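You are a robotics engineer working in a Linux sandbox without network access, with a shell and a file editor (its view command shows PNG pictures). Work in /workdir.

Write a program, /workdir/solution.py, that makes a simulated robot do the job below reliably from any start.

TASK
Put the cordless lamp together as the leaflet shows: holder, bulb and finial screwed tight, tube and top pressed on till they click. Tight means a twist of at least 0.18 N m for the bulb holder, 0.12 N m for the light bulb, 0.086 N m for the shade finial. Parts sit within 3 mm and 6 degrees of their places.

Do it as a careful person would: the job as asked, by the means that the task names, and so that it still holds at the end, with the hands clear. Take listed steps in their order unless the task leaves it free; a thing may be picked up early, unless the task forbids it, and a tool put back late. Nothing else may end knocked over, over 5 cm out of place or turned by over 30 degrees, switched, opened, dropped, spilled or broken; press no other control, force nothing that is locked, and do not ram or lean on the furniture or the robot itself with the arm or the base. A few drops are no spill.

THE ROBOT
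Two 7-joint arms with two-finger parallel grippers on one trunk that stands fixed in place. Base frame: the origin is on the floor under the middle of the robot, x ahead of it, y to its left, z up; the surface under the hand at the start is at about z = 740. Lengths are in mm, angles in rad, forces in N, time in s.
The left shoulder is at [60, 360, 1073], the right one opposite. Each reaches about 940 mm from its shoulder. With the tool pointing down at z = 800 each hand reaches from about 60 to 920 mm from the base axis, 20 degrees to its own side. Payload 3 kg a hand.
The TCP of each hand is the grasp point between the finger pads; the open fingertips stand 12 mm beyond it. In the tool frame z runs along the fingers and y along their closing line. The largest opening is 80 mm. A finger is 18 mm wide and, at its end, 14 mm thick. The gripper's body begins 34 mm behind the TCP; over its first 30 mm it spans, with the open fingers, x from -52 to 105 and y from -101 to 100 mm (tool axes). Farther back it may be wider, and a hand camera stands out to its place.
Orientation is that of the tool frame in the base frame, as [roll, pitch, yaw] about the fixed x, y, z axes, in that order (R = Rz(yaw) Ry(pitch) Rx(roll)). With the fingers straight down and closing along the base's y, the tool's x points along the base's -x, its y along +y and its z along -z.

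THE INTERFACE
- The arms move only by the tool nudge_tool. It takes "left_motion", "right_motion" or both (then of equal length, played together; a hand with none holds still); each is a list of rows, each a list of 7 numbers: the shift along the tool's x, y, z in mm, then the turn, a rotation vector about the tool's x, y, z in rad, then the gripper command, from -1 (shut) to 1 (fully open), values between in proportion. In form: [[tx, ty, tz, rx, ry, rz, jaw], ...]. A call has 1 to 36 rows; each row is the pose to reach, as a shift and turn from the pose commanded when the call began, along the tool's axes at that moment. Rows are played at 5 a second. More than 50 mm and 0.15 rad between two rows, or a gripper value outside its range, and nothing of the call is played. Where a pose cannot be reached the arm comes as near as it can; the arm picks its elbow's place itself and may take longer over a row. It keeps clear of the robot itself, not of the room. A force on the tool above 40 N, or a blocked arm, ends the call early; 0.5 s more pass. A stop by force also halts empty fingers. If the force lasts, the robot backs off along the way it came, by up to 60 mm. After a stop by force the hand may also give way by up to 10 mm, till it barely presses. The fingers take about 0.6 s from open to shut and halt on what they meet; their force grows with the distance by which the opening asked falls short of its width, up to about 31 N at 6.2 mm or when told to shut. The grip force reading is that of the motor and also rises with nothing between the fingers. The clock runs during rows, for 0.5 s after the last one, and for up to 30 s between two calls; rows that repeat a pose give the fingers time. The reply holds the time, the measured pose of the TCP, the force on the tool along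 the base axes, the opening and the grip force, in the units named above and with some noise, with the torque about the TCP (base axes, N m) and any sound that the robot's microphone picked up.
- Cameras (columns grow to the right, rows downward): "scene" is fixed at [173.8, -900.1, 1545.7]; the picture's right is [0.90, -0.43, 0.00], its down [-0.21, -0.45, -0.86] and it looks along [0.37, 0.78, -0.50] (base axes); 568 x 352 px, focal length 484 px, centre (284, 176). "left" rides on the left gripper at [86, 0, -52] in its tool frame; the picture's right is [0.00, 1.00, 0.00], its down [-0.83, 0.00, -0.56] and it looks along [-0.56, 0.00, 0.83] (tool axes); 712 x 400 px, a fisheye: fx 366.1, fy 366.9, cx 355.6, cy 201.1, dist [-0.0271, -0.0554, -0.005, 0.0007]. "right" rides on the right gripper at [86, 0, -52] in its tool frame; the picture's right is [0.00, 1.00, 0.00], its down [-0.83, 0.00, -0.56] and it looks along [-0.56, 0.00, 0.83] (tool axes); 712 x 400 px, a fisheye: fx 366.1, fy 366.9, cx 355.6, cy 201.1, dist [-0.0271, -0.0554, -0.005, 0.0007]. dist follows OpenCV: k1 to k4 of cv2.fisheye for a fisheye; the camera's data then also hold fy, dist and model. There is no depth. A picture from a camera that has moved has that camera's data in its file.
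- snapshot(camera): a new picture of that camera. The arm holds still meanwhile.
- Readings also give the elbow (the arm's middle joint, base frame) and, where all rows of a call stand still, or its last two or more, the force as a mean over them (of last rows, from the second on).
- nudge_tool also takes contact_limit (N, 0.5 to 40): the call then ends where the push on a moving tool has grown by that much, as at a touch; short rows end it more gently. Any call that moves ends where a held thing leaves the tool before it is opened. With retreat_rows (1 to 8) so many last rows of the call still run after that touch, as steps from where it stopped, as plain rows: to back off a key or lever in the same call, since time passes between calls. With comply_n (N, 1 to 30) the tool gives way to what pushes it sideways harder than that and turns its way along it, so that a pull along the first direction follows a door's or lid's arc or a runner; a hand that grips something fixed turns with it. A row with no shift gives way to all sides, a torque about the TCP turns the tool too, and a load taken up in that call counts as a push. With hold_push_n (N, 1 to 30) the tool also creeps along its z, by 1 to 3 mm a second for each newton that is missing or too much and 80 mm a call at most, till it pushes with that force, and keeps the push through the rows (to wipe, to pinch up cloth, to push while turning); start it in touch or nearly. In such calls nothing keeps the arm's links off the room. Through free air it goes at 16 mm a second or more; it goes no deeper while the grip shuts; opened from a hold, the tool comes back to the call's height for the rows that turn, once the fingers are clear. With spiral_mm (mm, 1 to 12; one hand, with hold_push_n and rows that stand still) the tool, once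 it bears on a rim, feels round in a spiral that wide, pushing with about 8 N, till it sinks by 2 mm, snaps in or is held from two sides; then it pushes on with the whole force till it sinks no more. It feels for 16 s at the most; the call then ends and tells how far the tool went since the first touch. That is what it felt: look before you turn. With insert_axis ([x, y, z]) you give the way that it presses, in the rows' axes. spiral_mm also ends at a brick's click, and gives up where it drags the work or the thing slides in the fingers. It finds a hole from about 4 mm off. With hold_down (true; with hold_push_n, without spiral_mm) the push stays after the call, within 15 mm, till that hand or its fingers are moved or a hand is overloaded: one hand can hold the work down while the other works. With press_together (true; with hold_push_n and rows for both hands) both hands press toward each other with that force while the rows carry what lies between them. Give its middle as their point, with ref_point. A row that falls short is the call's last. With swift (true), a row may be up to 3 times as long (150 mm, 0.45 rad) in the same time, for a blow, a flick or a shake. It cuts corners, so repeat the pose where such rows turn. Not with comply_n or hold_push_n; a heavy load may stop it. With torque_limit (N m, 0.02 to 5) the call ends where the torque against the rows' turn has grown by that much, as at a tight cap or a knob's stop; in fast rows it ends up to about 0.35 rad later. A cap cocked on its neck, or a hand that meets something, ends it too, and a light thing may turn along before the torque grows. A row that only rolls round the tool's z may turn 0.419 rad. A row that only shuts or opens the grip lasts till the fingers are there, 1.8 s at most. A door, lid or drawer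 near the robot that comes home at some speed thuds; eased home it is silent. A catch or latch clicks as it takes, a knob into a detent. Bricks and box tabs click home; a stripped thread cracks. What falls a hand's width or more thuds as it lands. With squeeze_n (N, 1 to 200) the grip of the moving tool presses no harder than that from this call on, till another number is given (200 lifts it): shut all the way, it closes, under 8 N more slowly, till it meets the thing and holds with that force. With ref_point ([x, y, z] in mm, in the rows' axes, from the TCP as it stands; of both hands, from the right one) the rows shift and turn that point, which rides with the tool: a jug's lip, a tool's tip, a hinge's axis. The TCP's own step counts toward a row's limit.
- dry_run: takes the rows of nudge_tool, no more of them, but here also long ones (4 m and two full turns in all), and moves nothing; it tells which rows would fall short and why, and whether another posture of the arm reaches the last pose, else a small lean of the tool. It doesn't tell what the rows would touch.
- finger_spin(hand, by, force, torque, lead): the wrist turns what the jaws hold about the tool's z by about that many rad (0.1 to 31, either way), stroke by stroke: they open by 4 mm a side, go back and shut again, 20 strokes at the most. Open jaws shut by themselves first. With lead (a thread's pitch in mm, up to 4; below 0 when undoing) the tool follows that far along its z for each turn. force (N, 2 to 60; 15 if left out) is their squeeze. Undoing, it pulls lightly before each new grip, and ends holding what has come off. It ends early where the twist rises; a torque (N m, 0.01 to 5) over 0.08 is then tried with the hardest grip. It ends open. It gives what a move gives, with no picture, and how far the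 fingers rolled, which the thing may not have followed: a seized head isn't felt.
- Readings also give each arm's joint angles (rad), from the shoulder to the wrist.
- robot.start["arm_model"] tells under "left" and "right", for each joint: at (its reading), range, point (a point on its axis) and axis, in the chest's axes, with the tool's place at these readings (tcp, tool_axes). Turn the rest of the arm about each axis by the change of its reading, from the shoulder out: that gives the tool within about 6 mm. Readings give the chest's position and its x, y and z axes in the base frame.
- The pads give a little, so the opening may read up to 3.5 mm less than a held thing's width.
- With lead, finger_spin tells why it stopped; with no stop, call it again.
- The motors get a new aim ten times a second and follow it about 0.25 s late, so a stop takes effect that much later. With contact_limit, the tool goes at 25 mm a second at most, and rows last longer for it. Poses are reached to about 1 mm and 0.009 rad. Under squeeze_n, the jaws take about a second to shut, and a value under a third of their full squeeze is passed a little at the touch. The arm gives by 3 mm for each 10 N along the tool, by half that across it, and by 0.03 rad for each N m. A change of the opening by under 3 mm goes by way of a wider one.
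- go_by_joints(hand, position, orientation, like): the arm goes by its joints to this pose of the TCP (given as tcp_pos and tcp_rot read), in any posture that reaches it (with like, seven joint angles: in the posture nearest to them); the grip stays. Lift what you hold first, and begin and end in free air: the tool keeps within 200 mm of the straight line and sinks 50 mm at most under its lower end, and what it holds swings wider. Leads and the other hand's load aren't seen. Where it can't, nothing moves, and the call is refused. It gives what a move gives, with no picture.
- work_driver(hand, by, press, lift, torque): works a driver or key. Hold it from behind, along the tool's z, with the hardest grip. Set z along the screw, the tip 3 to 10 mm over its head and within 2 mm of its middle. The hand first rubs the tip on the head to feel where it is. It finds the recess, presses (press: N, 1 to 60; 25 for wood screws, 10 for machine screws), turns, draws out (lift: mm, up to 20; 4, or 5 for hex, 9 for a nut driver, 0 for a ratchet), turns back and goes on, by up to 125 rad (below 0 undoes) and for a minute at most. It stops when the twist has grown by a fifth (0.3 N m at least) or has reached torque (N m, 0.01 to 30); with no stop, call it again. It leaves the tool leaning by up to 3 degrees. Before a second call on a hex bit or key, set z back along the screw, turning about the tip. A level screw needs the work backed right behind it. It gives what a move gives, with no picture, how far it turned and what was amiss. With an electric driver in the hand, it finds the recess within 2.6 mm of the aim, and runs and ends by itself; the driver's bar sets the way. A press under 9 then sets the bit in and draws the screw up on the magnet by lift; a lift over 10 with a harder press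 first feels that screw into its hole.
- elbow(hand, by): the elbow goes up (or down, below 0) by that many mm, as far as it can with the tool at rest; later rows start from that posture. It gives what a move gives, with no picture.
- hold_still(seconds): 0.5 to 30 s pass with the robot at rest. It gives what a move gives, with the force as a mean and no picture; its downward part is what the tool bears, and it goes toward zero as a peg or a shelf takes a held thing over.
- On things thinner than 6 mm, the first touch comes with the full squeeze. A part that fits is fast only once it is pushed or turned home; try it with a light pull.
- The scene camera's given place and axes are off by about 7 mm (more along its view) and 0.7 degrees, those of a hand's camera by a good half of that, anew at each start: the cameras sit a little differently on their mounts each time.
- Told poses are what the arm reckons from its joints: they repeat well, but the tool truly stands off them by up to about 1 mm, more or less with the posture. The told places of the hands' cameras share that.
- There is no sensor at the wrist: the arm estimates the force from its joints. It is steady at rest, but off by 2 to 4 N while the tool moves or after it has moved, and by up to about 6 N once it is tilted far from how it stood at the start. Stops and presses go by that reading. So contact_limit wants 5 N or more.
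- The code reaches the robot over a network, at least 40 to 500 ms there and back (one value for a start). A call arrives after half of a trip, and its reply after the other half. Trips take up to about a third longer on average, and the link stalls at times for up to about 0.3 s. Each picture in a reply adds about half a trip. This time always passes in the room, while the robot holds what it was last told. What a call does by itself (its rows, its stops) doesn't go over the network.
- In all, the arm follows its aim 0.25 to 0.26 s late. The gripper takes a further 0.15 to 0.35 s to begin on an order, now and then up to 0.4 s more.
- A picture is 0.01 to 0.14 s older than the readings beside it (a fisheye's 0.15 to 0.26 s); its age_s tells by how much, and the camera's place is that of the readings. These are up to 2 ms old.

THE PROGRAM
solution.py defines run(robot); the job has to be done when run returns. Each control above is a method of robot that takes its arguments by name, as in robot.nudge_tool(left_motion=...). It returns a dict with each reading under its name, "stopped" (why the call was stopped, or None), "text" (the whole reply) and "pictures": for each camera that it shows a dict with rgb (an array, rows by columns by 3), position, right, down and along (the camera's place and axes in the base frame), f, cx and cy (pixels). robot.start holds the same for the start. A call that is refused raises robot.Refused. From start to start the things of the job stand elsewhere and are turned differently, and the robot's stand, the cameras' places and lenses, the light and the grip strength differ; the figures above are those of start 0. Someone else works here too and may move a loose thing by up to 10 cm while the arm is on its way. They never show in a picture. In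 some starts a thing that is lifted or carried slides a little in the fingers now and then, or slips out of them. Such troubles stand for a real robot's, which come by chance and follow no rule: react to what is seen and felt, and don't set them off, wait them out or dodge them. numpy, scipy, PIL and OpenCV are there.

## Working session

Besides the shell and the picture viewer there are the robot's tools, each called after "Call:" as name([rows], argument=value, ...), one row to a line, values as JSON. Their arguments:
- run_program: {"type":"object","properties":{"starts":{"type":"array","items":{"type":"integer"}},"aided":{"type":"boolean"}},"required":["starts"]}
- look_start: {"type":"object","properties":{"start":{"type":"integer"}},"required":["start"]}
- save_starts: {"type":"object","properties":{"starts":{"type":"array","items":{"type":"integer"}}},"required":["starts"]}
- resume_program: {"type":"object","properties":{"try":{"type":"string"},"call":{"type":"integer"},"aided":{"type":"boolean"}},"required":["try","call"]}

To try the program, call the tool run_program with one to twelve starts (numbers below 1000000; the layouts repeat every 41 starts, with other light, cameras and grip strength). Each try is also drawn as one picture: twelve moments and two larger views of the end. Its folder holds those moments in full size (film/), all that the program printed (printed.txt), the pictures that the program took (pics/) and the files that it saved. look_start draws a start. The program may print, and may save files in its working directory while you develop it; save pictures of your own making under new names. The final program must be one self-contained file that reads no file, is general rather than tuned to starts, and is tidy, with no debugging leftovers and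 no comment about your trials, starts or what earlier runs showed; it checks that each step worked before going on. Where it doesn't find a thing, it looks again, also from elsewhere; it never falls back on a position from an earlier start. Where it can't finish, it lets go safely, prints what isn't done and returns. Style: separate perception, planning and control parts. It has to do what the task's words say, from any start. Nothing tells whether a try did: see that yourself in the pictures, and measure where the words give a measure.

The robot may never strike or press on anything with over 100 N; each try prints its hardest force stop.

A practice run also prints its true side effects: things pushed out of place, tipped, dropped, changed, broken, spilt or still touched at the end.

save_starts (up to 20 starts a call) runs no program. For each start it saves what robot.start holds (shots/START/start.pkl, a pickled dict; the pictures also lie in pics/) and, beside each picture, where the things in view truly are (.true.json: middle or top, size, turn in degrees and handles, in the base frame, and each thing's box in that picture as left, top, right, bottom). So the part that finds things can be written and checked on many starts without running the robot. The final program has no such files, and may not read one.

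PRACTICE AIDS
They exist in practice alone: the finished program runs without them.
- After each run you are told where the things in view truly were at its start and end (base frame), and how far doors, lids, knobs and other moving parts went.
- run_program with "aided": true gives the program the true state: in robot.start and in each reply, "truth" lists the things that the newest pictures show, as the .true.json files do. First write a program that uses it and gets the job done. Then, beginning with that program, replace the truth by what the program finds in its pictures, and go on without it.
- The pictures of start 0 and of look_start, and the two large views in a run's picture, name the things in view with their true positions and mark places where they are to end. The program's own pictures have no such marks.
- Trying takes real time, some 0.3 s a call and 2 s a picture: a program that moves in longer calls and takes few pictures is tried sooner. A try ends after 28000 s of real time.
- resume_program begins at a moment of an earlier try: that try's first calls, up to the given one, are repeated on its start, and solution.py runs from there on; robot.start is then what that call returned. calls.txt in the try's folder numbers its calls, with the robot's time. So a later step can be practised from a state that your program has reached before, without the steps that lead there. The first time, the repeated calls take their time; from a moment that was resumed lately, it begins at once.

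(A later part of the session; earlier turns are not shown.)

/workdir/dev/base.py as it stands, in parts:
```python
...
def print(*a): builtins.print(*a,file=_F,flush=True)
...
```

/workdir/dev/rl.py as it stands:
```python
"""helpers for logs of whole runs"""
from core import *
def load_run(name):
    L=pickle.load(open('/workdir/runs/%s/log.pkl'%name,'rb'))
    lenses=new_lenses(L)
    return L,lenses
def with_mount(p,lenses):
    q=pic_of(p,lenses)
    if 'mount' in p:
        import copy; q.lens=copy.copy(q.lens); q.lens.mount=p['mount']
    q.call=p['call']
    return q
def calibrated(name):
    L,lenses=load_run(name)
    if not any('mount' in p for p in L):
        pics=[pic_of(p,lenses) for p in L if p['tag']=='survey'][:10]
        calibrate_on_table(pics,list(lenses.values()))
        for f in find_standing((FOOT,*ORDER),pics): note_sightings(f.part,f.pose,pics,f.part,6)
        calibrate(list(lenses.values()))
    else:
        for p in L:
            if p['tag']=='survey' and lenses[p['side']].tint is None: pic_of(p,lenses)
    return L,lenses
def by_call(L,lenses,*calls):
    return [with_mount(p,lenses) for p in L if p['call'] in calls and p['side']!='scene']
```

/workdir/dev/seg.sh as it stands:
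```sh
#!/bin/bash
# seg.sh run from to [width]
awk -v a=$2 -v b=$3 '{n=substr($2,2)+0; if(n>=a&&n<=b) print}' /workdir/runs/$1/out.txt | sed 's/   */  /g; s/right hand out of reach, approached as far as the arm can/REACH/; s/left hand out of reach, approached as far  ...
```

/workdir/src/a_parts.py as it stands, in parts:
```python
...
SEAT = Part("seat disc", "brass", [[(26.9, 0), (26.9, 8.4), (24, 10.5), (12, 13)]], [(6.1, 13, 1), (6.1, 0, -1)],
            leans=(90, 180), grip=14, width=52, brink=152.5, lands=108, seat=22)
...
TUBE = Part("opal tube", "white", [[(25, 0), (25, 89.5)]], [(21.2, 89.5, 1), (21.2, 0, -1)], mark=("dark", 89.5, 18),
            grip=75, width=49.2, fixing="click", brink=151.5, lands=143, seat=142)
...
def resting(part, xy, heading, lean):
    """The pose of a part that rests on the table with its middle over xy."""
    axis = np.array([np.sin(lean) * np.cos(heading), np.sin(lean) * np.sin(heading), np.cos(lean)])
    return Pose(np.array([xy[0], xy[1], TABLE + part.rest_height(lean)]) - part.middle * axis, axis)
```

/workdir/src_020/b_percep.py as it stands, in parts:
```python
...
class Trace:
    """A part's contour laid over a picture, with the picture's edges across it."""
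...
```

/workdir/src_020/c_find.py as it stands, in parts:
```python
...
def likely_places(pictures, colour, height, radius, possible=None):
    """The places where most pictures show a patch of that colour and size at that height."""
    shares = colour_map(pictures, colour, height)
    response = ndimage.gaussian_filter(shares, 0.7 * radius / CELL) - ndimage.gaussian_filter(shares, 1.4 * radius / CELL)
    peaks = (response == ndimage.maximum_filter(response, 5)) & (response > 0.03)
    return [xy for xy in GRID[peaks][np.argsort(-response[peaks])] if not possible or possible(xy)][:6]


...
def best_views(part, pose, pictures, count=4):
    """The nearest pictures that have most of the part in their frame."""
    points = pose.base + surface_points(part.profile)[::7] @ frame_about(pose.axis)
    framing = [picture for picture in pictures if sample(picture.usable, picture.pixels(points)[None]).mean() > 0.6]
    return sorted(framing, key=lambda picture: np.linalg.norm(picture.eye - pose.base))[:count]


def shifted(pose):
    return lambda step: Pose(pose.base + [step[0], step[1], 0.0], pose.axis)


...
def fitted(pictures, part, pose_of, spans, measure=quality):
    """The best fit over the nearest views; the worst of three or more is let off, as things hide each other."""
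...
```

Call:
run_program(starts=[3,8,13,14], aided=true)

```text
start 3: the program ran to its end; ended at 503 s after 310 calls; force stops 0; side effects: none; picture: runs/021_start3/film.png
truly, at the start (base frame, mm): seat disc middle [465.0, 275.0, 747.0], turned 16.0 degrees; pear vase middle [637.0, 320.0, 769.0], turned -27.0 degrees; spacer ring middle [778.0, 178.0, 745.0], turned 70.0 degrees; round bead middle [740.0, 300.0, 757.0], turned 121.0 degrees; gallery dish middle [650.0, 196.0, 747.0], turned 178.0 degrees; lamp shade middle [750.0, -327.0, 794.0], turned -167.0 degrees; bulb holder middle [547.0, 8.0, 756.0], turned 79.0 degrees; light bulb middle [583.0, -241.0, 770.0], turned -2.0 degrees; opal tube middle [480.0, 58.0, 785.0], turned 35.0 degrees; studded top middle [441.0, -355.0, 762.0], turned 10.0 degrees; shade finial middle [720.0, -181.0, 754.0], turned -123.0 degrees; lamp foot middle [678.0, 0.0, 816.0], turned -90.0 degrees; espresso cup middle [660.0, -500.0, 768.0], turned -90.0 degrees
truly, at the end (base frame, mm): seat disc middle [465.0, 275.0, 747.0], turned 16.0 degrees; pear vase middle [589.0, 348.0, 769.0], turned 36.0 degrees; spacer ring middle [778.0, 178.0, 745.0], turned 70.0 degrees; round bead middle [733.0, 329.0, 757.0], turned 166.0 degrees; gallery dish middle [574.0, 176.0, 747.0], turned -124.0 degrees; lamp shade middle [750.0, -327.0, 794.0], turned -167.0 degrees; bulb holder middle [437.0, -104.0, 756.0], turned 97.0 degrees; light bulb middle [583.0, -241.0, 770.0], turned -2.0 degrees; opal tube middle [480.0, 58.0, 785.0], turned 35.0 degrees; studded top middle [488.0, -354.0, 762.0], turned -34.0 degrees; shade finial middle [720.0, -181.0, 754.0], turned -123.0 degrees; lamp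 foot middle [678.0, 0.0, 816.0], turned -90.0 degrees; espresso spoon middle [557.0, -587.0, 755.0], turned -90.0 degrees; espresso spoon middle [593.0, -587.0, 755.0], turned -90.0 degrees; espresso cup middle [660.0, -500.0, 768.0], turned -90.0 degrees; leaflet middle [924.0, 19.0, 873.0], turned -91.0 degrees

start 8: the program ran to its end; ended at 1354 s after 883 calls; force stops 0; side effects: none; picture: runs/021_start8/film.png
truly, at the start (base frame, mm): seat disc middle [431.0, 178.0, 747.0], turned 103.0 degrees; pear vase middle [650.0, 585.0, 769.0], turned 161.0 degrees; spacer ring middle [751.0, 386.0, 745.0], turned 128.0 degrees; round bead middle [649.0, 22.0, 757.0], turned -89.0 degrees; gallery dish middle [614.0, 295.0, 747.0], turned -131.0 degrees; lamp shade middle [824.0, -205.0, 794.0], turned 19.0 degrees; bulb holder middle [598.0, 421.0, 756.0], turned -85.0 degrees; light bulb middle [600.0, -81.0, 770.0], turned 157.0 degrees; opal tube middle [560.0, 147.0, 785.0], turned 162.0 degrees; studded top middle [448.0, -50.0, 762.0], turned -169.0 degrees; shade finial middle [470.0, 57.0, 754.0], turned 112.0 degrees; lamp foot middle [678.0, 150.0, 816.0], turned -90.0 degrees; espresso cup middle [660.0, -350.0, 768.0], turned -90.0 degrees
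truly, at the end (base frame, mm): seat disc middle [410.0, 148.0, 747.0], turned 90.0 degrees; pear vase middle [650.0, 585.0, 769.0], turned 161.0 degrees; spacer ring middle [720.0, 341.0, 745.0], turned -144.0 degrees; round bead middle [649.0, 23.0, 757.0], turned -89.0 degrees; gallery dish middle [614.0, 295.0, 747.0], turned -131.0 degrees; lamp shade middle [824.0, -205.0, 794.0], turned 19.0 degrees; bulb holder middle [598.0, 421.0, 756.0], turned -85.0 degrees; light bulb middle [561.0, -122.0, 770.0], turned -176.0 degrees; opal tube middle [507.0, 288.0, 765.0], turned -80.0 degrees; studded top middle [448.0, -50.0, 762.0], turned -169.0 degrees; shade finial middle [479.0, 359.0, 754.0], turned -146.0 degrees; espresso spoon middle [557.0, -437.0, 755.0], turned -90.0 degrees; lamp foot middle [678.0, 150.0, 816.0], turned -90.0 degrees; espresso spoon middle [593.0, -437.0, 755.0], turned -90.0 degrees; espresso cup middle [660.0, -456.0, 768.0], turned -90.0 degrees; espresso cup middle [660.0, -350.0, 768.0], turned -90.0 degrees

start 13: the program ran to its end; ended at 323 s after 209 calls; force stops 0; side effects: none; picture: runs/021_start13/film.png
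truly, at the start (base frame, mm): seat disc middle [481.0, -127.0, 747.0], turned 140.0 degrees; pear vase middle [554.0, 226.0, 769.0], turned 123.0 degrees; spacer ring middle [841.0, 282.0, 745.0], turned 31.0 degrees; round bead middle [604.0, 108.0, 757.0], turned -61.0 degrees; gallery dish middle [650.0, 355.0, 747.0], turned -22.0 degrees; lamp shade middle [709.0, -347.0, 794.0], turned 144.0 degrees; bulb holder middle [643.0, 209.0, 756.0], turned -72.0 degrees; light bulb middle [495.0, -208.0, 770.0], turned 139.0 degrees; opal tube middle [650.0, -173.0, 785.0], turned 6.0 degrees; studded top middle [427.0, -376.0, 762.0], turned -108.0 degrees; shade finial middle [389.0, -206.0, 754.0], turned -97.0 degrees; lamp foot middle [678.0, -50.0, 816.0], turned -90.0 degrees; leaflet middle [937.0, -50.0, 873.0], turned -90.0 degrees
truly, at the end (base frame, mm): seat disc middle [481.0, -127.0, 747.0], turned 140.0 degrees; pear vase middle [666.0, 206.0, 769.0], turned -89.0 degrees; spacer ring middle [841.0, 282.0, 745.0], turned 31.0 degrees; round bead middle [442.0, 72.0, 757.0], turned -11.0 degrees; gallery dish middle [660.0, 391.0, 747.0], turned -111.0 degrees; lamp shade middle [709.0, -347.0, 794.0], turned 144.0 degrees; bulb holder middle [721.0, 203.0, 756.0], turned 135.0 degrees; light bulb middle [495.0, -208.0, 770.0], turned 139.0 degrees; opal tube middle [650.0, -173.0, 785.0], turned 6.0 degrees; studded top middle [488.0, -396.0, 762.0], turned -26.0 degrees; shade finial middle [389.0, -206.0, 754.0], turned -97.0 degrees; espresso spoon middle [557.0, -637.0, 755.0], turned -90.0 degrees; espresso spoon middle [593.0, -637.0, 755.0], turned -90.0 degrees; espresso cup middle [660.0, -550.0, 768.0], turned -90.0 degrees; lamp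 foot middle [678.0, -50.0, 816.0], turned -90.0 degrees

start 14: the program ran to its end; ended at 1721 s after 1045 calls; force stops 0; side effects: none; picture: runs/021_start14/film.png
truly, at the start (base frame, mm): seat disc middle [691.0, 304.0, 747.0], turned 61.0 degrees; pear vase middle [617.0, 582.0, 769.0], turned 115.0 degrees; spacer ring middle [591.0, 439.0, 745.0], turned -138.0 degrees; round bead middle [666.0, 414.0, 757.0], turned -74.0 degrees; gallery dish middle [496.0, 372.0, 747.0], turned 13.0 degrees; lamp shade middle [712.0, -152.0, 794.0], turned -168.0 degrees; bulb holder middle [618.0, 313.0, 756.0], turned 25.0 degrees; light bulb middle [662.0, 14.0, 770.0], turned 73.0 degrees; opal tube middle [489.0, 275.0, 785.0], turned -156.0 degrees; studded top middle [438.0, -32.0, 762.0], turned -78.0 degrees; shade finial middle [484.0, -166.0, 754.0], turned 117.0 degrees; lamp foot middle [678.0, 150.0, 816.0], turned -90.0 degrees; espresso cup middle [660.0, -350.0, 768.0], turned -90.0 degrees
truly, at the end (base frame, mm): seat disc middle [554.0, -82.0, 746.0], turned 137.0 degrees; pear vase middle [617.0, 582.0, 769.0], turned 115.0 degrees; spacer ring middle [392.0, 200.0, 745.0], turned -50.0 degrees; round bead middle [666.0, 414.0, 757.0], turned -74.0 degrees; gallery dish middle [496.0, 372.0, 747.0], turned 13.0 degrees; lamp shade middle [712.0, -152.0, 794.0], turned -168.0 degrees; bulb holder middle [618.0, 313.0, 756.0], turned 25.0 degrees; light bulb middle [441.0, 119.0, 770.0], turned 68.0 degrees; opal tube middle [488.0, 225.0, 765.0], turned -93.0 degrees; studded top middle [438.0, -32.0, 762.0], turned -78.0 degrees; shade finial middle [481.0, -177.0, 754.0], turned -18.0 degrees; espresso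 cup middle [660.0, -350.0, 768.0], turned -90.0 degrees; sugar pot lid middle [743.0, -382.0, 753.0], turned -90.0 degrees; lamp foot middle [678.0, 150.0, 816.0], turned -90.0 degrees
```

```bash
cd /workdir; cat > dev/fall.sh <<'E'
#!/bin/bash
for d in /workdir/runs/$1_start*; do echo == $(basename $d); grep -E "DROPPED|RIGHTED|SETBACK|NOPLAN|FAILED|REFUSED|> carry_out|find_anyhow" $d/out.txt | sed 's/   */  /g; s/= find_anyhow [a-z ]*\[[0-9]*\] -> /see /; s/> carry_out plan//; s/z\[[0-9., ]*\]//; s/\.0\b//g' | cut -c8-${2:-150}; done
E
chmod +x dev/fall.sh; dev/fall.sh 021
```

```text
== 021_start13
#49  DROPPED bulb holder at [720. 200.]
#57  see bulb holder <[650.2 124.5 753.6] lean 90 head 41> 0.82 TRUTH [663, 135]  tilt91
3  see bulb holder <[650.2 124.6 754. ] lean 91 head 41> 0.67 TRUTH [663, 135]  tilt91
4  (bulb holder left c12.7 <[672.  143.7 756.7] y41 t48> -> [720. 200.] y-104 t-32)
#88  see bulb holder <[719.9 202.7 740. ] lean 0 head 0> 0.82 TRUTH [721, 203]  tilt0
#96  see bulb holder <[719.4 202.9 740. ] lean 0 head 0> 0.83 TRUTH [721, 203]  tilt0
#96  RIGHTED bulb holder 1 <[719.4 202.9 740. ] lean 0 head 0> TRUTH [721, 203]  tilt0
#109  FAILED the pear vase has slipped out
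#131  DROPPED studded top at [ 500. -360.]
#137  see studded top <[ 487.1 -396.9  740. ] lean 0 head 0> 0.82 TRUTH [488, -396]  tilt0
43  see studded top <[ 487.1 -397.  740. ] lean 0 head 0> 0.77 TRUTH [488, -396]  tilt0
43  RIGHTED studded top 0 <[ 487.1 -397.  740. ] lean 0 head 0> TRUTH [488, -396]  tilt0
#162  DROPPED round bead at [460.  80.]
#170  see round bead <[441.2  71.7 740. ] lean 0 head 0> 0.83 TRUTH [442, 72]  tilt0
#178  see round bead <[441.  71.8 740. ] lean 0 head 0> 0.84 TRUTH [442, 72]  tilt0
#178  RIGHTED round bead 0 <[441.  71.8 740. ] lean 0 head 0> TRUTH [442, 72]  tilt0
#197  DROPPED gallery dish at [660. 360.]
#203  see gallery dish <[659.1 391.5 740. ] lean 0 head 0> 0.82 TRUTH [660, 391]  tilt0
#209  see gallery dish <[659.  391.5 740. ] lean 0 head 0> 0.85 TRUTH [660, 391]  tilt0
#209  RIGHTED gallery dish 0 <[659.  391.5 740. ] lean 0 head 0> TRUTH [660, 391]  tilt0
== 021_start14
#53  DROPPED light bulb at [440. 120.]
1  see light bulb <[617.4 135.4 756.9] lean 89 head -170> 0.55 TRUTH [588, 131]  tilt90
#67  see light bulb <[617.5 134.9 755.9] lean 88 head -171> 0.64 TRUTH [588, 131]  tilt90
#68  (light bulb left c16.6 <[575.3 128.2 761.6] y9 t-12> -> [440. 120.] y-62 t76)
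#93  see light bulb <[441.2 118.5 740. ] lean 0 head 0> 0.73 TRUTH [441, 119]  tilt0
#93  RIGHTED light bulb 1 <[441.2 118.5 740. ] lean 0 head 0> TRUTH [441, 119]  tilt0
#109  DROPPED opal tube at [460. 240.]
#115  see None TRUTH [488, 239]  tilt90
#144  see opal tube <[443.7 239.2 765.2] lean 90 head -1> 0.79 TRUTH [488, 239]  tilt90
55  see None TRUTH [488, 239]  tilt90
#190  see opal tube <[443.6 239.6 765.2] lean 90 head -2> 0.73 TRUTH [488, 239]  tilt90
#201  see None TRUTH [488, 239]  tilt90
#230  see opal tube <[443.7 239.7 765.3] lean 90 head -2> 0.81 TRUTH [488, 239]  tilt90
#241  see None TRUTH [488, 239]  tilt90
76  see opal tube <[443.5 239.5 765.4] lean 90 head -2> 0.70 TRUTH [488, 239]  tilt90
#287  see None TRUTH [488, 239]  tilt90
#316  see opal tube <[533.1 236.9 765.5] lean 90 head 178> 0.79 TRUTH [488, 239]  tilt90
#327  see None TRUTH [488, 239]  tilt90
#362  see opal tube <[443.4 239.6 765. ] lean 90 head -2> 0.72 TRUTH [488, 239]  tilt90
#373  see None TRUTH [488, 239]  tilt90
02  see opal tube <[443.6 239.7 765.4] lean 90 head -2> 0.77 TRUTH [488, 239]  tilt90
#413  see None TRUTH [488, 239]  tilt90
#448  see opal tube <[443.3 239.5 765.3] lean 90 head -2> 0.72 TRUTH [488, 239]  tilt90
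#459  see None TRUTH [488, 239]  tilt90
#488  see opal tube <[533.  237.1 765. ] lean 90 head 178> 0.77 TRUTH [488, 239]  tilt90
#499  see None TRUTH [488, 239]  tilt90
#534  see opal tube <[443.4 239.6 765.3] lean 90 head -2> 0.74 TRUTH [488, 239]  tilt90
45  see None TRUTH [488, 239]  tilt90
#574  see opal tube <[533.3 236.9 765.1] lean 90 head 178> 0.79 TRUTH [488, 239]  tilt90
#585  see None TRUTH [488, 239]  tilt90
#620  see opal tube <[443.4 239.6 765.1] lean 90 head -2> 0.71 TRUTH [488, 239]  tilt90
31  see None TRUTH [488, 239]  tilt90
#660  see opal tube <[533.1 237.  765.4] lean 90 head 178> 0.79 TRUTH [488, 239]  tilt90
#671  see None TRUTH [488, 239]  tilt90
#706  see opal tube <[443.6 239.4 765.1] lean 90 head -2> 0.73 TRUTH [488, 239]  tilt90
#717  see None TRUTH [488, 239]  tilt90
#717  RIGHTED opal tube 5 None TRUTH [488, 239]  tilt90
#736  DROPPED shade finial at [ 480. -180.]
#747  see shade finial <[ 407.8 -153.8  751.4] lean 89 head -70> 0.86 TRUTH [412, -166]  tilt90
#759  see shade finial <[ 407.8 -153.7  751.6] lean 90 head -70> 0.82 TRUTH [412, -166]  tilt90
#760  (shade finial right c14 <[ 414.5 -172.2  756.6] y110 t-24> -> [ 480. -180.] y83 t52)
#783  see shade finial <[ 481.3 -177.3  740. ] lean 0 head 0> 0.87 TRUTH [481, -177]  tilt0
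#789  see shade finial <[ 481.4 -177.5  740. ] lean 0 head 0> 0.88 TRUTH [481, -177]  tilt0
#789  RIGHTED shade finial 1 <[ 481.4 -177.5  740. ] lean 0 head 0> TRUTH [481, -177]  tilt0
#808  DROPPED spacer ring at [460. 240.]
20  see spacer ring <[392.7 199.7 740. ] lean 0 head 0> 0.83 TRUTH [392, 200]  tilt180
32  see spacer ring <[392.6 199.9 740. ] lean 0 head 0> 0.79 TRUTH [392, 200]  tilt180
32  RIGHTED spacer ring 0 <[392.6 199.9 740. ] lean 0 head 0> TRUTH [392, 200]  tilt180
#850  DROPPED seat disc at [500. 240.]
#858  see seat disc <[486.3 308.5 753. ] lean 180 head 0> 0.79 TRUTH [486, 309]  tilt180
#866  see seat disc <[486.2 308.7 753. ] lean 180 head 0> 0.78 TRUTH [486, 309]  tilt180
#867  (seat disc left c58.3 <[486.2 308.7 756.6] y83 t-24> -> [500. 240.] y15 t59)
#883  see seat disc <[486.2 308.7 753. ] lean 180 head 0> 0.79 TRUTH [486, 309]  tilt180
#883  SETBACK the seat disc was not where it had been
#885  (seat disc left c60.1 <[486.2 308.7 756.6] y53 t-24> -> [500. 240.] y15 t59)
#904  see seat disc <[486.2 308.7 753. ] lean 180 head 0> 0.80 TRUTH [486, 309]  tilt180
#904  SETBACK the seat disc could not be gripped
#906  (seat disc left c60.2 <[486.2 308.7 756. ] y-112 t-16> -> [500. 240.] y15 t59)
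#942  see seat disc <[554.9 -84.8 753. ] lean 180 head 0> 0.75 TRUTH [555, -84]  tilt180
#942  SETBACK the seat disc did not get down to the table
#946  (seat disc left c59.4 <[554.9 -84.8 756.6] y18 t-24> -> [ 540. -100.] y-134 t52)
#973  see seat disc <[562.1 -80.8 753. ] lean 180 head 0> 0.72 TRUTH [562, -80]  tilt180
#977  (seat disc left c59.5 <[562.1 -80.8 756.6] y19 t-24> -> [ 540. -100.] y-134 t52)
#1006  see seat disc <[554.3 -83.5 753. ] lean 180 head 0> 0.75 TRUTH [554, -83]  tilt180
#1010  (seat disc left c59.4 <[554.3 -83.5 756.6] y18 t-24> -> [ 540. -100.] y-134 t52)
#1039  see seat disc <[554.3 -82.3 753. ] lean 180 head 0> 0.75 TRUTH [554, -82]  tilt180
#1045  see seat disc <[554.2 -82.1 753. ] lean 180 head 0> 0.77 TRUTH [554, -82]  tilt180
#1045  RIGHTED seat disc 5 <[554.2 -82.1 753. ] lean 180 head 0> TRUTH [554, -82]  tilt180
== 021_start3
1  DROPPED bulb holder at [ 440. -120.]
#57  see bulb holder <[562.1 -75.5 753.8] lean 90 head -150> 0.77 TRUTH [547, -83]  tilt91
3  see bulb holder <[534.8 -91.4 753.5] lean 90 head 30> 0.77 TRUTH [547, -83]  tilt91
#67  (bulb holder left c55.2 <[547.9 -83.3 757.6] y-45 t-8> -> [ 440. -100.] y-50 t-8)
#93  see bulb holder <[444.5 -80.3 753.6] lean 90 head -140> 0.79 TRUTH [432, -90]  tilt91
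#97  (bulb holder left c12.8 <[422.2 -98.8 756.7] y-140 t48> -> [ 440. -100.] y40 t-32)
#127  see bulb holder <[ 437.2 -103.9  740. ] lean 0 head 0> 0.84 TRUTH [437, -104]  tilt0
33  see bulb holder <[ 437.  -103.9  740. ] lean 0 head 0> 0.82 TRUTH [437, -104]  tilt0
33  RIGHTED bulb holder 2 <[ 437.  -103.9  740. ] lean 0 head 0> TRUTH [437, -104]  tilt0
#152  DROPPED pear vase at [600. 360.]
#158  see pear vase <[711.1 240.9 772.8] lean 108 head 94> 0.55 TRUTH [708, 266]  tilt108
#164  see pear vase <[710.6 240.5 772.6] lean 108 head 93> 0.59 TRUTH [708, 266]  tilt108
#165  (pear vase left c20.5 <[709.3 265.9 768.6] y-87 t-24> -> [600. 360.] y-90 t63)
#188  see pear vase <[590.  348.9 740. ] lean 0 head 0> 0.59 TRUTH [589, 348]  tilt0
#194  see pear vase <[590.  348.9 740. ] lean 0 head 0> 0.60 TRUTH [589, 348]  tilt0
#194  RIGHTED pear vase 1 <[590.  348.9 740. ] lean 0 head 0> TRUTH [589, 348]  tilt0
#213  DROPPED studded top at [ 500. -360.]
#219  see studded top <[ 488.9 -354.3  740. ] lean 0 head 0> 0.80 TRUTH [488, -354]  tilt0
#225  see studded top <[ 488.7 -354.5  740. ] lean 0 head 0> 0.79 TRUTH [488, -354]  tilt0
#225  RIGHTED studded top 0 <[ 488.7 -354.5  740. ] lean 0 head 0> TRUTH [488, -354]  tilt0
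#244  DROPPED round bead at [740. 320.]
#251  see round bead <[753.2 338.4 761.5] lean 96 head -116> 0.73 TRUTH [746, 323]  tilt67
#252  (round bead left c14.9 <[744.5 320.3 762.2] y-116 t52> -> [740. 320.] y-63 t-29)
#276  see round bead <[732.6 329.4 740. ] lean 0 head 0> 0.77 TRUTH [733, 329]  tilt180
#282  see round bead <[732.7 329.4 740. ] lean 0 head 0> 0.77 TRUTH [733, 329]  tilt180
#282  RIGHTED round bead 1 <[732.7 329.4 740. ] lean 0 head 0> TRUTH [733, 329]  tilt180
#296  DROPPED gallery dish at [600. 200.]
#302  see gallery dish <[574.4 176.5 740. ] lean 0 head 0> 0.81 TRUTH [574, 176]  tilt0
#310  see gallery dish <[574.3 176.3 740. ] lean 0 head 0> 0.80 TRUTH [574, 176]  tilt0
#310  RIGHTED gallery dish 0 <[574.3 176.3 740. ] lean 0 head 0> TRUTH [574, 176]  tilt0
== 021_start8
#51  DROPPED light bulb at [ 560. -120.]
#62  see light bulb <[654.1  -1.1 749.1] lean 76 head -129> 0.70 TRUTH [637, -25]  tilt76
#68  see light bulb <[656.4  -2.1 749.2] lean 77 head -133> 0.65 TRUTH [637, -25]  tilt76
#72  (light bulb left c12.3 <[626.6 -34.5 761.4] y-133 t52> -> [ 560. -120.] y16 t-25)
#100  see light bulb <[ 561.2 -120.8  740. ] lean 0 head 0> 0.75 TRUTH [561, -122]  tilt0
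#100  RIGHTED light bulb 1 <[ 561.2 -120.8  740. ] lean 0 head 0> TRUTH [561, -122]  tilt0
#120  DROPPED opal tube at [460. 340.]
#128  see None TRUTH [494, 346]  tilt90
#157  see opal tube <[537.5 355.9 765.2] lean 90 head -168> 0.70 TRUTH [494, 346]  tilt90
#168  see None TRUTH [494, 346]  tilt90
#203  see opal tube <[537.1 356.1 765.5] lean 90 head -168> 0.72 TRUTH [494, 346]  tilt90
#214  see None TRUTH [494, 346]  tilt90
#243  see opal tube <[537.5 355.9 765.3] lean 90 head -168> 0.66 TRUTH [494, 346]  tilt90
#254  see None TRUTH [494, 346]  tilt90
#289  see opal tube <[536.7 356.1 765.4] lean 90 head -168> 0.70 TRUTH [494, 346]  tilt90
#300  see None TRUTH [494, 346]  tilt90
#329  see opal tube <[537.6 355.9 765.4] lean 90 head -168> 0.69 TRUTH [494, 346]  tilt90
#340  see None TRUTH [494, 346]  tilt90
#375  see opal tube <[537.  355.6 765.7] lean 90 head -168> 0.72 TRUTH [494, 346]  tilt90
86  see None TRUTH [494, 346]  tilt90
#415  see opal tube <[537.4 355.5 765.6] lean 90 head -168> 0.68 TRUTH [494, 346]  tilt90
#426  see None TRUTH [494, 346]  tilt90
#461  see opal tube <[537.  355.7 765.9] lean 91 head -168> 0.71 TRUTH [494, 346]  tilt90
72  see None TRUTH [494, 346]  tilt90
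#501  see opal tube <[449.8 337.4 765. ] lean 90 head 12> 0.69 TRUTH [494, 346]  tilt90
#512  see None TRUTH [494, 346]  tilt90
#547  see opal tube <[537.  355.9 765.6] lean 90 head -168> 0.71 TRUTH [494, 346]  tilt90
#558  see None TRUTH [494, 346]  tilt90
#587  see opal tube <[449.9 337.3 765. ] lean 90 head 12> 0.69 TRUTH [494, 346]  tilt90
#598  see None TRUTH [494, 346]  tilt90
#633  see opal tube <[537.1 355.8 765.6] lean 90 head -168> 0.71 TRUTH [494, 346]  tilt90
#644  see None TRUTH [494, 346]  tilt90
#673  see opal tube <[537.6 355.5 765.7] lean 90 head -168> 0.68 TRUTH [494, 346]  tilt90
#684  see None TRUTH [494, 346]  tilt90
#719  see opal tube <[537.  355.8 765.7] lean 90 head -168> 0.73 TRUTH [494, 346]  tilt90
#730  see None TRUTH [494, 346]  tilt90
#730  RIGHTED opal tube 5 None TRUTH [494, 346]  tilt90
#748  DROPPED shade finial at [480. 360.]
#760  see shade finial <[453.6 428.2 751.8] lean 91 head 83> 0.89 TRUTH [456, 441]  tilt90
#772  see shade finial <[454.5 428.  751.4] lean 89 head 87> 0.81 TRUTH [456, 441]  tilt90
#773  (shade finial left c12.9 <[455.7 448.9 756.7] y87 t48> -> [480. 360.] y90 t-30)
#804  see shade finial <[478.3 358.9 740. ] lean 0 head 0> 0.86 TRUTH [479, 359]  tilt0
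#816  see shade finial <[478.4 359.1 740. ] lean 0 head 0> 0.82 TRUTH [479, 359]  tilt0
#816  RIGHTED shade finial 1 <[478.4 359.1 740. ] lean 0 head 0> TRUTH [479, 359]  tilt0
#836  DROPPED spacer ring at [720. 360.]
#843  see spacer ring <[719.9 341.5 740. ] lean 0 head 0> 0.75 TRUTH [720, 341]  tilt0
#849  see spacer ring <[720.  341.5 740. ] lean 0 head 0> 0.78 TRUTH [720, 341]  tilt0
#849  RIGHTED spacer ring 0 <[720.  341.5 740. ] lean 0 head 0> TRUTH [720, 341]  tilt0
65  DROPPED seat disc at [440. 120.]
#871  see seat disc <[409.6 148.3 740. ] lean 0 head 0> 0.76 TRUTH [410, 148]  tilt0
#883  see seat disc <[409.5 148.6 740. ] lean 0 head 0> 0.71 TRUTH [410, 148]  tilt0
#883  RIGHTED seat disc 0 <[409.5 148.6 740. ] lean 0 head 0> TRUTH [410, 148]  tilt0
```

```bash
cd /workdir; dev/seg.sh 021_start13 106 120 | cut -c1-190; dev/seg.sh 021_start14 867 975 | grep -v "find_lamp\|dry" | cut -c1-170
```

```text
 171.5 #106  . l 9 {'contact_limit': 8.0} [552.7 226.6 765.9] F [-1.2, -1.1, -0.4] w 80.0 0.0 j0.27,0.50,-0.00 e301  
 173.1 #107  . l 1  [552.8 226.7 766. ] F [-0.6, -2.0, -1.4] w 55.3 40.7 j0.26,0.50,0.01 e303  
 173.1 #108  = depth_in_hand pear vase [-0.1 -0.  26. ] [ 0.  0. -1.] -> -0.93 TRUTH [554.0, 226.0] z[740.0, 798.0] tilt0
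 173.1 #108  = take  -> -0.93 
 175.5 #109  . l 18  [547.6 228.  949.3] F [0.1, -2.1, -1.3] w 0.0 31.9 j0.25,0.11,0.03 e329 STOP: 8 (left hand): the held thing left the tool; the comman 
 175.5 #109  FAILED the pear vase has slipped out
 175.5 #109  > let_go 
 176.8 #110  . l 1  [547.1 228.9 949.4] F [-0.2, -1.2, -0.4] w 80.0 0.2 j0.25,0.11,0.03 e328  
 177.8 #111  . l 2  [546.6 228.8 979.5] F [-0.3, -0.8, -1.2] w 80.0 0.0 j0.25,0.06,0.03 e333  
 179.9 #112  . l go_by_joints  [ 399.9  330.6 1090.5] F [-0.8, -1.2, -0.1] w 80.0 0.1 j0.09,-0.67,0.00 e372  
 181.1 #113  . l 3  [ 399.7  329.7 1059.7] F [-1.5, -2.2, -1.2] w 80.0 0.0 j0.09,-0.64,-0.00 e371  
 181.9 #114  . r 1  [ 360.6 -479.7 1060.5] F [-0.5, -1.3, 0.1] w 80.0 0.0 j-0.38,-0.71,0.00 e-306  
 181.9 #115  .dry every row is in reach
 181.9 #115  > take plan(studded top right c3.7 <[ 425.8 -376.9  756.1] y-3 t8> -> [ 500. -360.] y0 t8)
 183.3 #116  . r 2  [ 360.5 -479.8 1090.3] F [0.1, -0.4, 1.1] w 80.0 0.1 j-0.38,-0.74,0.00 e-304  
 184.8 #117  . r go_by_joints  [ 426.4 -376.8  959. ] F [-0.2, 0.5, 0.3] w 80.0 0.1 j-0.18,-0.30,0.14 e-346  
 186.3 #118  . r 4  [ 425.8 -376.6  883.8] F [0.2, -1.0, 0.0] w 80.0 0.0 j-0.19,-0.11,0.15 e-357  
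 186.3 #118  > sighted right studded top <[ 425.8 -376.9  740. ] lean 0 head 0> 12
 186.3 #119  = sighted  -> <[ 425.8 -376.1  740. ] lean 0 head 0> TRUTH [427.0, -376.0] z[740.0, 784.0] tilt0
 187.8 #120  . r 3  [ 425.2 -376.2  814. ] F [3.0, -1.1, -0.8] w 80.0 0.1 j-0.19,0.12,0.14 e-372  
 187.8 #120  > sighted right studded top <[ 425.8 -376.1  740. ] lean 0 head 0> 5
1409.4 #867  > carry_out plan(seat disc left c58.3 <[486.2 308.7 756.6] y83 t-24> -> [500. 240.] y15 t59)
1409.4 #867  > take plan(seat disc left c58.3 <[486.2 308.7 756.6] y83 t-24> -> [500. 240.] y15 t59)
1413.7 #868  . l 2  [440.8 263.6 967.2] F [1.1, 1.8, 1.8] w 79.6 0.0 j-0.14,-0.33,0.41 e323  
1416.1 #869  . l go_by_joints  [485.9 309.  959.5] F [0.9, -0.2, 0.9] w 79.6 0.0 j-0.27,-0.16,0.51 e325  
1418.6 #870  . l 5  [486.9 308.2 852.3] F [1.5, 2.2, 0.8] w 79.6 0.1 j-1.70,-0.35,1.98 e233  
1418.6 #870  > sighted left seat disc <[486.2 308.7 753. ] lean 180 head 0> 12
1418.6 #871  = sighted  -> <[486.8 308.2 753. ] lean 180 head 0> TRUTH [486.0, 309.0] z[740.0, 753.0] tilt180
1420.3 #872  . l 3  [487.  307.8 783.5] F [1.5, 1.8, 1.8] w 79.6 0.1 j-1.89,-0.59,2.26 e172  
1420.3 #872  > sighted left seat disc <[486.8 308.2 753. ] lean 180 head 0> 5
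1422.9 #874  . l 8  [486.6 307.4 928.7] F [0.5, 1.2, 1.3] w 79.6 0.1 j-1.15,-0.44,1.44 e212  
1423.8 #875  . l 1  [486.8 307.6 928.7] F [0.4, 1.2, 1.4] w 79.6 0.1 j-1.15,-0.44,1.44 e212  
1423.8 #875  > search seat disc [486.8 308.2]
1424.9 #876  . l 2  [486.9 307.7 959.9] F [1.1, 0.2, -0.4] w 79.6 0.1 j-1.01,-0.48,1.29 e212  
1429.4 #877  . l go_by_joints  [453.2 363.1 967.3] F [0.6, 1.0, 1.2] w 79.6 0.0 j0.00,-0.31,-0.01 e361  
1430.7 #878  . l 3  [453.3 362.6 937.8] F [0.6, 0.5, 3.7] w 79.6 0.0 j0.00,-0.24,-0.01 e360  
1433.7 #880  . l 10  [423.2 315.8 937.7] F [1.2, 0.9, 0.4] w 79.6 0.1 j-0.05,-0.33,0.19 e343  
1436.8 #882  . l 10  [441.4 263.1 937.2] F [-0.4, 1.1, -0.4] w 79.6 0.1 j-0.14,-0.25,0.41 e326  
1436.8 #883  = find_anyhow seat disc [3] -> seat disc <[486.2 308.7 753. ] lean 180 head 0> 0.79 TRUTH [486.0, 309.0] z[740.0, 753.0] tilt180
1436.8 #883  ! sighted Setback the seat disc was not where it had been
1436.8 #883  ! take Setback the seat disc was not where it had been
1436.8 #883  ! carry_out Setback the seat disc was not where it had been
1436.8 #883  SETBACK the seat disc was not where it had been
1436.8 #885  > carry_out plan(seat disc left c60.1 <[486.2 308.7 756.6] y53 t-24> -> [500. 240.] y15 t59)
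1436.8 #885  > take plan(seat disc left c60.1 <[486.2 308.7 756.6] y53 t-24> -> [500. 240.] y15 t59)
1441.3 #886  . l 2  [441.  263.3 967.4] F [-1.3, 1.4, 1.7] w 79.6 0.0 j-0.13,-0.33,0.39 e325  
1443.1 #887  . l go_by_joints  [486.2 308.9 959.9] F [-1.1, 0.5, 2.3] w 79.6 0.0 j-0.38,-0.27,0.59 e309  
1445.7 #888  . l 5  [486.  308.8 852.1] F [0.4, 1.8, 2.7] w 79.6 0.0 j-1.59,-0.38,1.86 e221  
1445.7 #888  > sighted left seat disc <[486.2 308.7 753. ] lean 180 head 0> 12
1445.7 #889  = sighted  -> <[486.3 308.8 753. ] lean 180 head 0> TRUTH [486.0, 309.0] z[740.0, 753.0] tilt180
1447.4 #890  . l 3  [486.2 308.5 783.4] F [0.8, 1.9, 1.1] w 79.6 0.1 j-1.97,-0.55,2.28 e189  
1447.4 #890  > sighted left seat disc <[486.3 308.8 753. ] lean 180 head 0> 5
1447.4 #891  = sighted  -> <[486. 309. 753.] lean 180 head 0> TRUTH [486.0, 309.0] z[740.0, 753.0] tilt180
1448.8 #892  . l 2  [485.9 308.9 772.8] F [0.4, 0.5, 1.4] w 75.6 0.0 j-2.01,-0.58,2.33 e185  
1450.5 #893  . l 3 {'contact_limit': 8.0} [486.3 308.9 760.7] F [2.4, 2.3, 1.1] w 75.6 0.1 j-2.06,-0.62,2.37 e182 STOP: 3 (left hand):  changed by as much 
1451.7 #894  . l 1 {'contact_limit': 8.0} [486.  309.2 760.4] F [0.6, 3.8, 5.3] w 75.6 0.0 j-2.06,-0.62,2.37 e182 STOP: 1 (left hand):  changed by as much 
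1454.2 #895  . l 9  [487.3 307.6 928.7] F [0.9, 2.6, -0.5] w 75.6 0.0 j-0.96,-0.38,1.23 e241  
1455.6 #896  . l 1  [487.2 307.5 928.9] F [1.0, 2.6, -1.0] w 79.6 0.2 j-0.96,-0.38,1.23 e241  
1455.6 #896  > search seat disc [486. 309.]
1456.9 #897  . l 2  [487.  307.2 959.5] F [-0.5, 2.3, 1.0] w 79.6 0.1 j-0.80,-0.43,1.07 e239  
1460.7 #898  . l go_by_joints  [452.2 363.5 967.1] F [0.3, 0.7, 2.2] w 79.6 0.0 j0.04,-0.31,-0.05 e365  
1462.0 #899  . l 3  [452.5 363.4 937.6] F [-0.4, 1.0, 1.8] w 79.6 0.0 j0.04,-0.24,-0.05 e363  
1465.1 #901  . l 10  [422.4 316.9 937.7] F [3.0, 2.0, 0.2] w 79.6 0.1 j-0.02,-0.33,0.15 e347  
1468.2 #903  . l 10  [440.6 264.  937.5] F [1.3, 1.3, 1.6] w 79.6 0.0 j-0.10,-0.25,0.37 e329  
1468.2 #904  = find_anyhow seat disc [3] -> seat disc <[486.2 308.7 753. ] lean 180 head 0> 0.80 TRUTH [486.0, 309.0] z[740.0, 753.0] tilt180
1468.2 #904  ! take Setback the seat disc could not be gripped
1468.2 #904  ! carry_out Setback the seat disc could not be gripped
1468.2 #904  SETBACK the seat disc could not be gripped
1468.2 #906  > carry_out plan(seat disc left c60.2 <[486.2 308.7 756. ] y-112 t-16> -> [500. 240.] y15 t59)
1468.2 #906  > take plan(seat disc left c60.2 <[486.2 308.7 756. ] y-112 t-16> -> [500. 240.] y15 t59)
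1472.9 #907  . l 2  [440.3 264.1 967.5] F [-0.9, 1.6, 1.9] w 79.6 0.2 j-0.09,-0.33,0.35 e329  
1477.9 #908  . l go_by_joints  [486.5 308.4 959.5] F [1.5, 1.0, 2.1] w 79.6 0.0 j-0.02,-0.13,0.06 e355  
1479.6 #909  . l 5  [485.5 309.6 852.8] F [1.6, 1.4, 2.9] w 79.6 0.0 j-0.01,0.13,0.07 e354  
1479.6 #909  > sighted left seat disc <[486.2 308.7 753. ] lean 180 head 0> 12
1479.6 #910  = sighted  -> <[486.3 309.2 753. ] lean 180 head 0> TRUTH [486.0, 309.0] z[740.0, 753.0] tilt180
1481.2 #911  . l 3  [485.3 310.1 783.3] F [1.1, 1.7, 2.3] w 79.6 0.0 j-0.09,0.34,0.18 e362  
1481.2 #911  > sighted left seat disc <[486.3 309.2 753. ] lean 180 head 0> 5
1481.2 #912  = sighted  -> <[486.1 308.9 753. ] lean 180 head 0> TRUTH [486.0, 309.0] z[740.0, 753.0] tilt180
1483.1 #913  . l 2  [485.6 308.3 773.1] F [0.8, 0.9, 0.7] w 75.6 0.0 j-0.10,0.37,0.18 e363  
1484.2 #914  . l 2  [486.3 309.2 773.2] F [1.1, 0.4, 1.1] w 75.6 0.0 j-0.10,0.37,0.18 e364  
1485.6 #915  . l 3 {'contact_limit': 8.0} [485.9 308.2 755.8] F [1.1, 0.9, 1.6] w 75.6 0.1 j-0.10,0.43,0.20 e365  
1487.4 #916  . l 1  [486.  308.7 755.9] F [0.7, 1.1, 1.0] w 52.6 21.9 j-0.11,0.43,0.19 e365  
1487.4 #917  = depth_in_hand seat disc [1.  0.  2.7] [0.3 0.  1. ] -> -0.04 TRUTH [486.0, 309.0] z[740.0, 753.0] tilt180
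1487.4 #917  = take  -> -0.04 
1487.4 #917  > set_down left [500. 240.] 0.26 1.04
1492.7 #918  . l 21  [504.2 256.2 946.5] F [1.3, 1.9, 0.1] w 52.6 22.6 j-0.10,0.39,0.34 e350  
1495.2 #919  . l 9  [508.5 242.3 811.2] F [1.7, 1.4, 1.1] w 51.1 18.9 j-0.11,0.78,0.25 e370  
1496.4 #920  . l 7 {'contact_limit': 8.0} [508.5 242.3 810.9] F [2.1, 1.7, 0.0] w 51.1 18.4 j-0.11,0.78,0.25 e370 STOP: 2 (left hand):  changed by as much 
1496.4 #920  ! set_down Setback the seat disc did not get down to the table
1496.4 #920  > put_aside left
1496.4 #921  > set_down left [500. 240.] 0.26 1.04
1499.4 #922  . l 10  [507.7 241.8 810.8] F [3.2, 3.4, 0.5] w 51.1 18.6 j-0.09,0.77,0.23 e367  
1500.6 #923  . l 7 {'contact_limit': 8.0} [507.6 241.9 810.7] F [3.0, 3.3, 0.8] w 51.1 18.5 j-0.09,0.78,0.23 e367 STOP: 2 (left hand):  changed by as much 
1500.6 #923  ! set_down Setback the seat disc did not get down to the table
1500.6 #924  > set_down left [ 540. -100.] -2.34 0.91
1505.8 #925  . l 21  [531.6 -53.7 945.6] F [-0.1, 1.2, 0.2] w 51.1 18.8 j0.55,0.78,0.56 e181  
1508.1 #926  . l 8  [ 534.7 -105.8  811.5] F [-0.3, -0.1, -0.8] w 51.1 18.4 j0.59,0.96,0.53 e157  
1510.3 #927  . l 7 {'contact_limit': 8.0} [ 535.  -106.2  778.9] F [0.2, 1.2, -0.3] w 51.1 18.4 j0.62,1.03,0.50 e150  
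1513.7 #928  . l 13 {'contact_limit': 5.0} [ 534.6 -105.4  767. ] F [0.5, 1.6, -0.8] w 51.1 19.4 j0.62,1.05,0.49 e147  
1515.1 #929  . l 1  [ 534.6 -105.4  767. ] F [0.2, 1.8, -0.4] w 76.0 0.1 j0.62,1.05,0.49 e147  
1517.6 #930  . l 9  [ 534.8 -106.3  935. ] F [-1.1, 3.7, -0.7] w 76.0 0.1 j0.56,0.74,0.58 e180  
1519.0 #931  . l 1  [ 534.8 -106.4  935.2] F [-1.1, 3.7, -0.3] w 79.9 0.0 j0.56,0.74,0.58 e180  
1519.0 #931  > search seat disc [ 540. -100.]
1520.1 #932  . l 2  [ 534.7 -106.3  966. ] F [0.2, 1.7, 0.6] w 79.9 0.0 j0.55,0.70,0.59 e187  
1523.3 #933  . l go_by_joints  [ 399.7  330.  1090.8] F [-0.4, 2.0, 3.0] w 79.9 0.0 j0.07,-0.67,0.01 e369  
1524.6 #934  . l 3  [ 400.  330.5 1059.3] F [0.7, 3.2, 3.3] w 79.9 0.0 j0.07,-0.64,0.01 e368  
1525.7 #935  . r 2  [ 360.  -480.1 1089.8] F [1.1, 0.0, -1.8] w 79.9 0.1 j-0.38,-0.74,0.00 e-303  
1528.6 #936  . r go_by_joints  [481.  -73.9 967.4] F [-0.7, -0.4, 0.0] w 79.9 0.0 j0.50,0.03,0.09 e-309  
1530.0 #937  . r 3  [481.2 -75.8 937.6] F [-0.9, -0.4, -2.0] w 79.9 0.2 j0.50,0.08,0.09 e-302  
1533.0 #939  . r 10  [ 483.5 -131.3  937.3] F [0.1, 0.3, 0.4] w 79.9 0.0 j0.42,0.01,0.07 e-320  
1536.1 #941  . r 10  [ 528.7 -163.2  937.5] F [0.5, -0.1, -0.5] w 79.9 0.1 j0.34,0.08,0.06 e-319  
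1536.1 #942  = find_anyhow seat disc [3] -> seat disc <[554.9 -84.8 753. ] lean 180 head 0> 0.75 TRUTH [555.0, -84.0] z[740.0, 753.0] tilt180
1536.1 #942  ! carry_out Setback the seat disc did not get down to the table
1536.1 #942  SETBACK the seat disc did not get down to the table
1540.6 #943  . r 2  [ 528.9 -163.2  967.3] F [1.8, 0.3, -0.6] w 79.9 0.3 j0.34,0.02,0.06 e-326  
1542.8 #944  . r go_by_joints  [ 360.  -480.1 1090. ] F [1.0, -0.7, -0.9] w 79.9 0.0 j-0.39,-0.74,0.00 e-302  
1544.1 #945  . r 3  [ 359.7 -479.6 1059.8] F [-0.8, -0.2, -0.6] w 79.9 0.1 j-0.38,-0.72,0.01 e-305  
1544.1 #946  > carry_out plan(seat disc left c59.4 <[554.9 -84.8 756.6] y18 t-24> -> [ 540. -100.] y-134 t52)
1544.1 #946  > take plan(seat disc left c59.4 <[554.9 -84.8 756.6] y18 t-24> -> [ 540. -100.] y-134 t52)
1548.0 #947  . l 15  [555.  -85.1 851.9] F [0.8, 0.7, 2.5] w 79.9 0.1 j0.45,0.63,0.37 e226  
1548.0 #947  > sighted left seat disc <[554.9 -84.8 753. ] lean 180 head 0> 12
1548.0 #948  = sighted  -> <[554.8 -84.4 753. ] lean 180 head 0> TRUTH [555.0, -84.0] z[740.0, 753.0] tilt180
1549.7 #949  . l 3  [554.4 -84.  782.8] F [0.1, 2.8, 2.7] w 79.9 0.1 j0.50,0.77,0.29 e205  
1549.7 #949  > sighted left seat disc <[554.8 -84.4 753. ] lean 180 head 0> 5
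1549.7 #950  = sighted  -> <[553.9 -84.7 753. ] lean 180 head 0> TRUTH [555.0, -84.0] z[740.0, 753.0] tilt180
1551.7 #951  . l 2  [554.3 -84.5 772.7] F [0.5, 2.1, 2.0] w 76.0 0.0 j0.51,0.79,0.28 e202  
1553.1 #952  . l 3 {'contact_limit': 8.0} [554.6 -84.6 756.7] F [-0.2, 0.1, 0.9] w 76.0 0.1 j0.52,0.83,0.27 e198  
1555.2 #953  . l 1  [554.6 -84.7 756.8] F [0.3, -1.3, 1.2] w 52.6 22.2 j0.53,0.83,0.27 e198  
1555.2 #954  = depth_in_hand seat disc [2.1 0.  3.2] [0.4 0.  0.9] -> -0.59 TRUTH [555.0, -84.0] z[740.0, 753.0] tilt180
1555.2 #954  = take  -> -0.59 
1555.2 #954  > set_down left [ 540. -100.] -2.34 0.91
1560.5 #955  . l 21  [ 539.2 -100.8  945.3] F [0.7, 0.8, 0.9] w 52.6 22.1 j0.44,0.88,0.69 e191  
1563.4 #956  . l 11  [ 533.2 -107.  810. ] F [-0.8, 0.0, -1.1] w 52.6 21.5 j0.56,0.98,0.57 e161  
1565.5 #957  . l 7 {'contact_limit': 8.0} [ 533.6 -106.6  778.9] F [1.0, 2.7, -0.6] w 52.6 21.7 j0.59,1.04,0.55 e154  
1568.5 #958  . l 13 {'contact_limit': 5.0} [ 533.3 -107.4  769.5] F [0.7, 1.4, 2.1] w 52.6 21.9 j0.59,1.06,0.54 e151 STOP: 11 (left hand):  changed by as muc 
1570.0 #959  . l 4 {'contact_limit': 5.0} [ 533.3 -107.5  769.5] F [-0.2, 1.3, 3.3] w 52.6 21.4 j0.59,1.06,0.54 e151 STOP: 4 (left hand):  changed by as much 
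1571.4 #960  . l 1  [ 533.3 -107.5  769.5] F [-0.1, 1.4, 2.5] w 76.3 0.1 j0.59,1.06,0.54 e151  
1573.9 #961  . l 9  [ 533.2 -107.2  935.2] F [1.2, 0.9, -1.2] w 76.3 0.1 j0.52,0.76,0.64 e185  
1575.4 #962  . l 1  [ 533.1 -107.3  935. ] F [0.9, 1.2, -1.4] w 79.9 0.1 j0.52,0.76,0.64 e185  
1575.4 #962  > search seat disc [ 540. -100.]
1576.5 #963  . l 2  [ 532.9 -107.3  965.5] F [0.0, 2.8, 2.4] w 79.9 0.1 j0.52,0.71,0.65 e191  
1579.6 #964  . l go_by_joints  [ 399.7  330.5 1090.1] F [0.6, 2.3, 0.7] w 79.9 0.1 j0.08,-0.68,0.01 e370  
1581.0 #965  . l 3  [ 399.6  329.6 1060.4] F [-1.1, 0.7, 0.5] w 79.9 0.0 j0.08,-0.65,0.00 e370  
1582.1 #966  . r 2  [ 359.6 -479.9 1089.9] F [0.4, 1.3, -1.4] w 79.9 0.1 j-0.38,-0.74,0.00 e-303  
1584.8 #967  . r go_by_joints  [481.5 -73.9 967.3] F [0.4, -0.9, -0.8] w 79.9 0.1 j0.50,0.03,0.10 e-309  
1586.1 #968  . r 3  [480.4 -75.6 936.9] F [3.2, 0.2, -1.3] w 79.9 0.2 j0.49,0.08,0.10 e-302  
1589.2 #970  . r 10  [ 483.5 -131.2  937.1] F [1.6, 0.7, -0.9] w 79.9 0.1 j0.41,0.01,0.09 e-319  
1592.2 #972  . r 10  [ 529.6 -163.4  937.5] F [1.9, 0.7, -1.4] w 79.9 0.0 j0.33,0.08,0.07 e-319  
1592.2 #973  = find_anyhow seat disc [3] -> seat disc <[562.1 -80.8 753. ] lean 180 head 0> 0.72 TRUTH [562.0, -80.0] z[740.0, 753.0] tilt180
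1596.2 #974  . r 2  [ 529.  -163.  967.2] F [2.0, -0.6, -1.8] w 79.9 0.1 j0.33,0.02,0.07 e-325  
1598.4 #975  . r go_by_joints  [ 359.9 -479.7 1090. ] F [1.8, 1.8, -1.5] w 79.9 0.0 j-0.38,-0.74,0.00 e-302  
```

```bash
cd /workdir/dev; cat > t33.py <<'E'
from rl import *
ims=[]
for name,calls,xy in (('021_start14',range(110,116),(488,239)),('021_start8',range(121,129),(494,346))):
    L,lenses=calibrated(name); pics=by_call(L,lenses,*calls); print([p.call for p in pics])
    print(likely_places(pics,'bright',25,30,None), likely_places(pics,'white',25,30,None))
    pose=resting(TUBE,xy,np.radians(-2 if '14' in name else 12),np.pi/2)
    f=fitted(pics,TUBE,shifted(pose),[3,3]); print(f.score,f.views)
    ims+=[p.data['rgb'][...,::-1] for p in pics]
cv2.imwrite('x.png',np.vstack([np.hstack(ims[:3]),np.hstack(ims[3:6])])[::1,::1][:, :][...])
im=cv2.imread('x.png'); cv2.imwrite('x.png',cv2.resize(im,None,fx=0.7,fy=0.7,interpolation=cv2.INTER_AREA))
E
python3 t33.py
```

```text
[111, 113, 115]
[array([508., 232.]), array([852.,  56.]), array([1116.,  -20.]), array([1116., -112.]), array([1000.,  -88.]), array([992.,  16.])] [array([500., 236.]), array([200., -76.]), array([824.,  52.]), array([ 788., -760.]), array([ 708., -580.]), array([644., -92.])]
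0.6753684702668511 3
[122, 124, 128]
[array([516., 348.]), array([ 592., -188.]), array([828.,  76.]), array([700.,  76.]), array([1016.,  236.]), array([1116.,  132.])] [array([496., 348.]), array([ 200., -332.]), array([ 732., -152.]), array([820., 372.]), array([ 588., -180.]), array([ 860., -324.])]
0.7290374128486132 3
```

```bash
cd /workdir/dev; cat > t34.py <<'E'
from rl import *
L,lenses=calibrated('021_start14'); pics=by_call(L,lenses,871,873,891,950)
pose=resting(SEAT,(486.5,308.5),0,np.pi); ims=[]
for p in pics:
    po=pose if p.call<900 else resting(SEAT,(554.8,-84.4),0,np.pi)
    f=fitted([p],SEAT,shifted(po),[5,5],Trace.support); tr=Trace(p,SEAT,po); print(p.call,f.score,tr.share,len(best_views(SEAT,po,[p])))
    im=p.data['rgb'][...,::-1].copy()
    for q in tr.pixels: cv2.circle(im,tuple(np.rint(q).astype(int)),1,(255,0,255),-1)
    ims.append(im)
cv2.imwrite('x.png',np.vstack([np.hstack(ims[:2]),np.hstack(ims[2:])]))
L=load_run('021_start13')[0]
print([(p['call'],t['centre'],t['tilt']) for p in L for t in p.get('truth') or [] if t['name']=='pear vase'][-1])
E
python3 t34.py
```

```text
871 0.60004291103924 1.0 1
873 0.053942546402017004 1.0 1
891 0.35535485885736845 1.0 1
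950 0.5937198068285071 1.0 1
(209, [666.0, 206.0, 769.0], 0)
```

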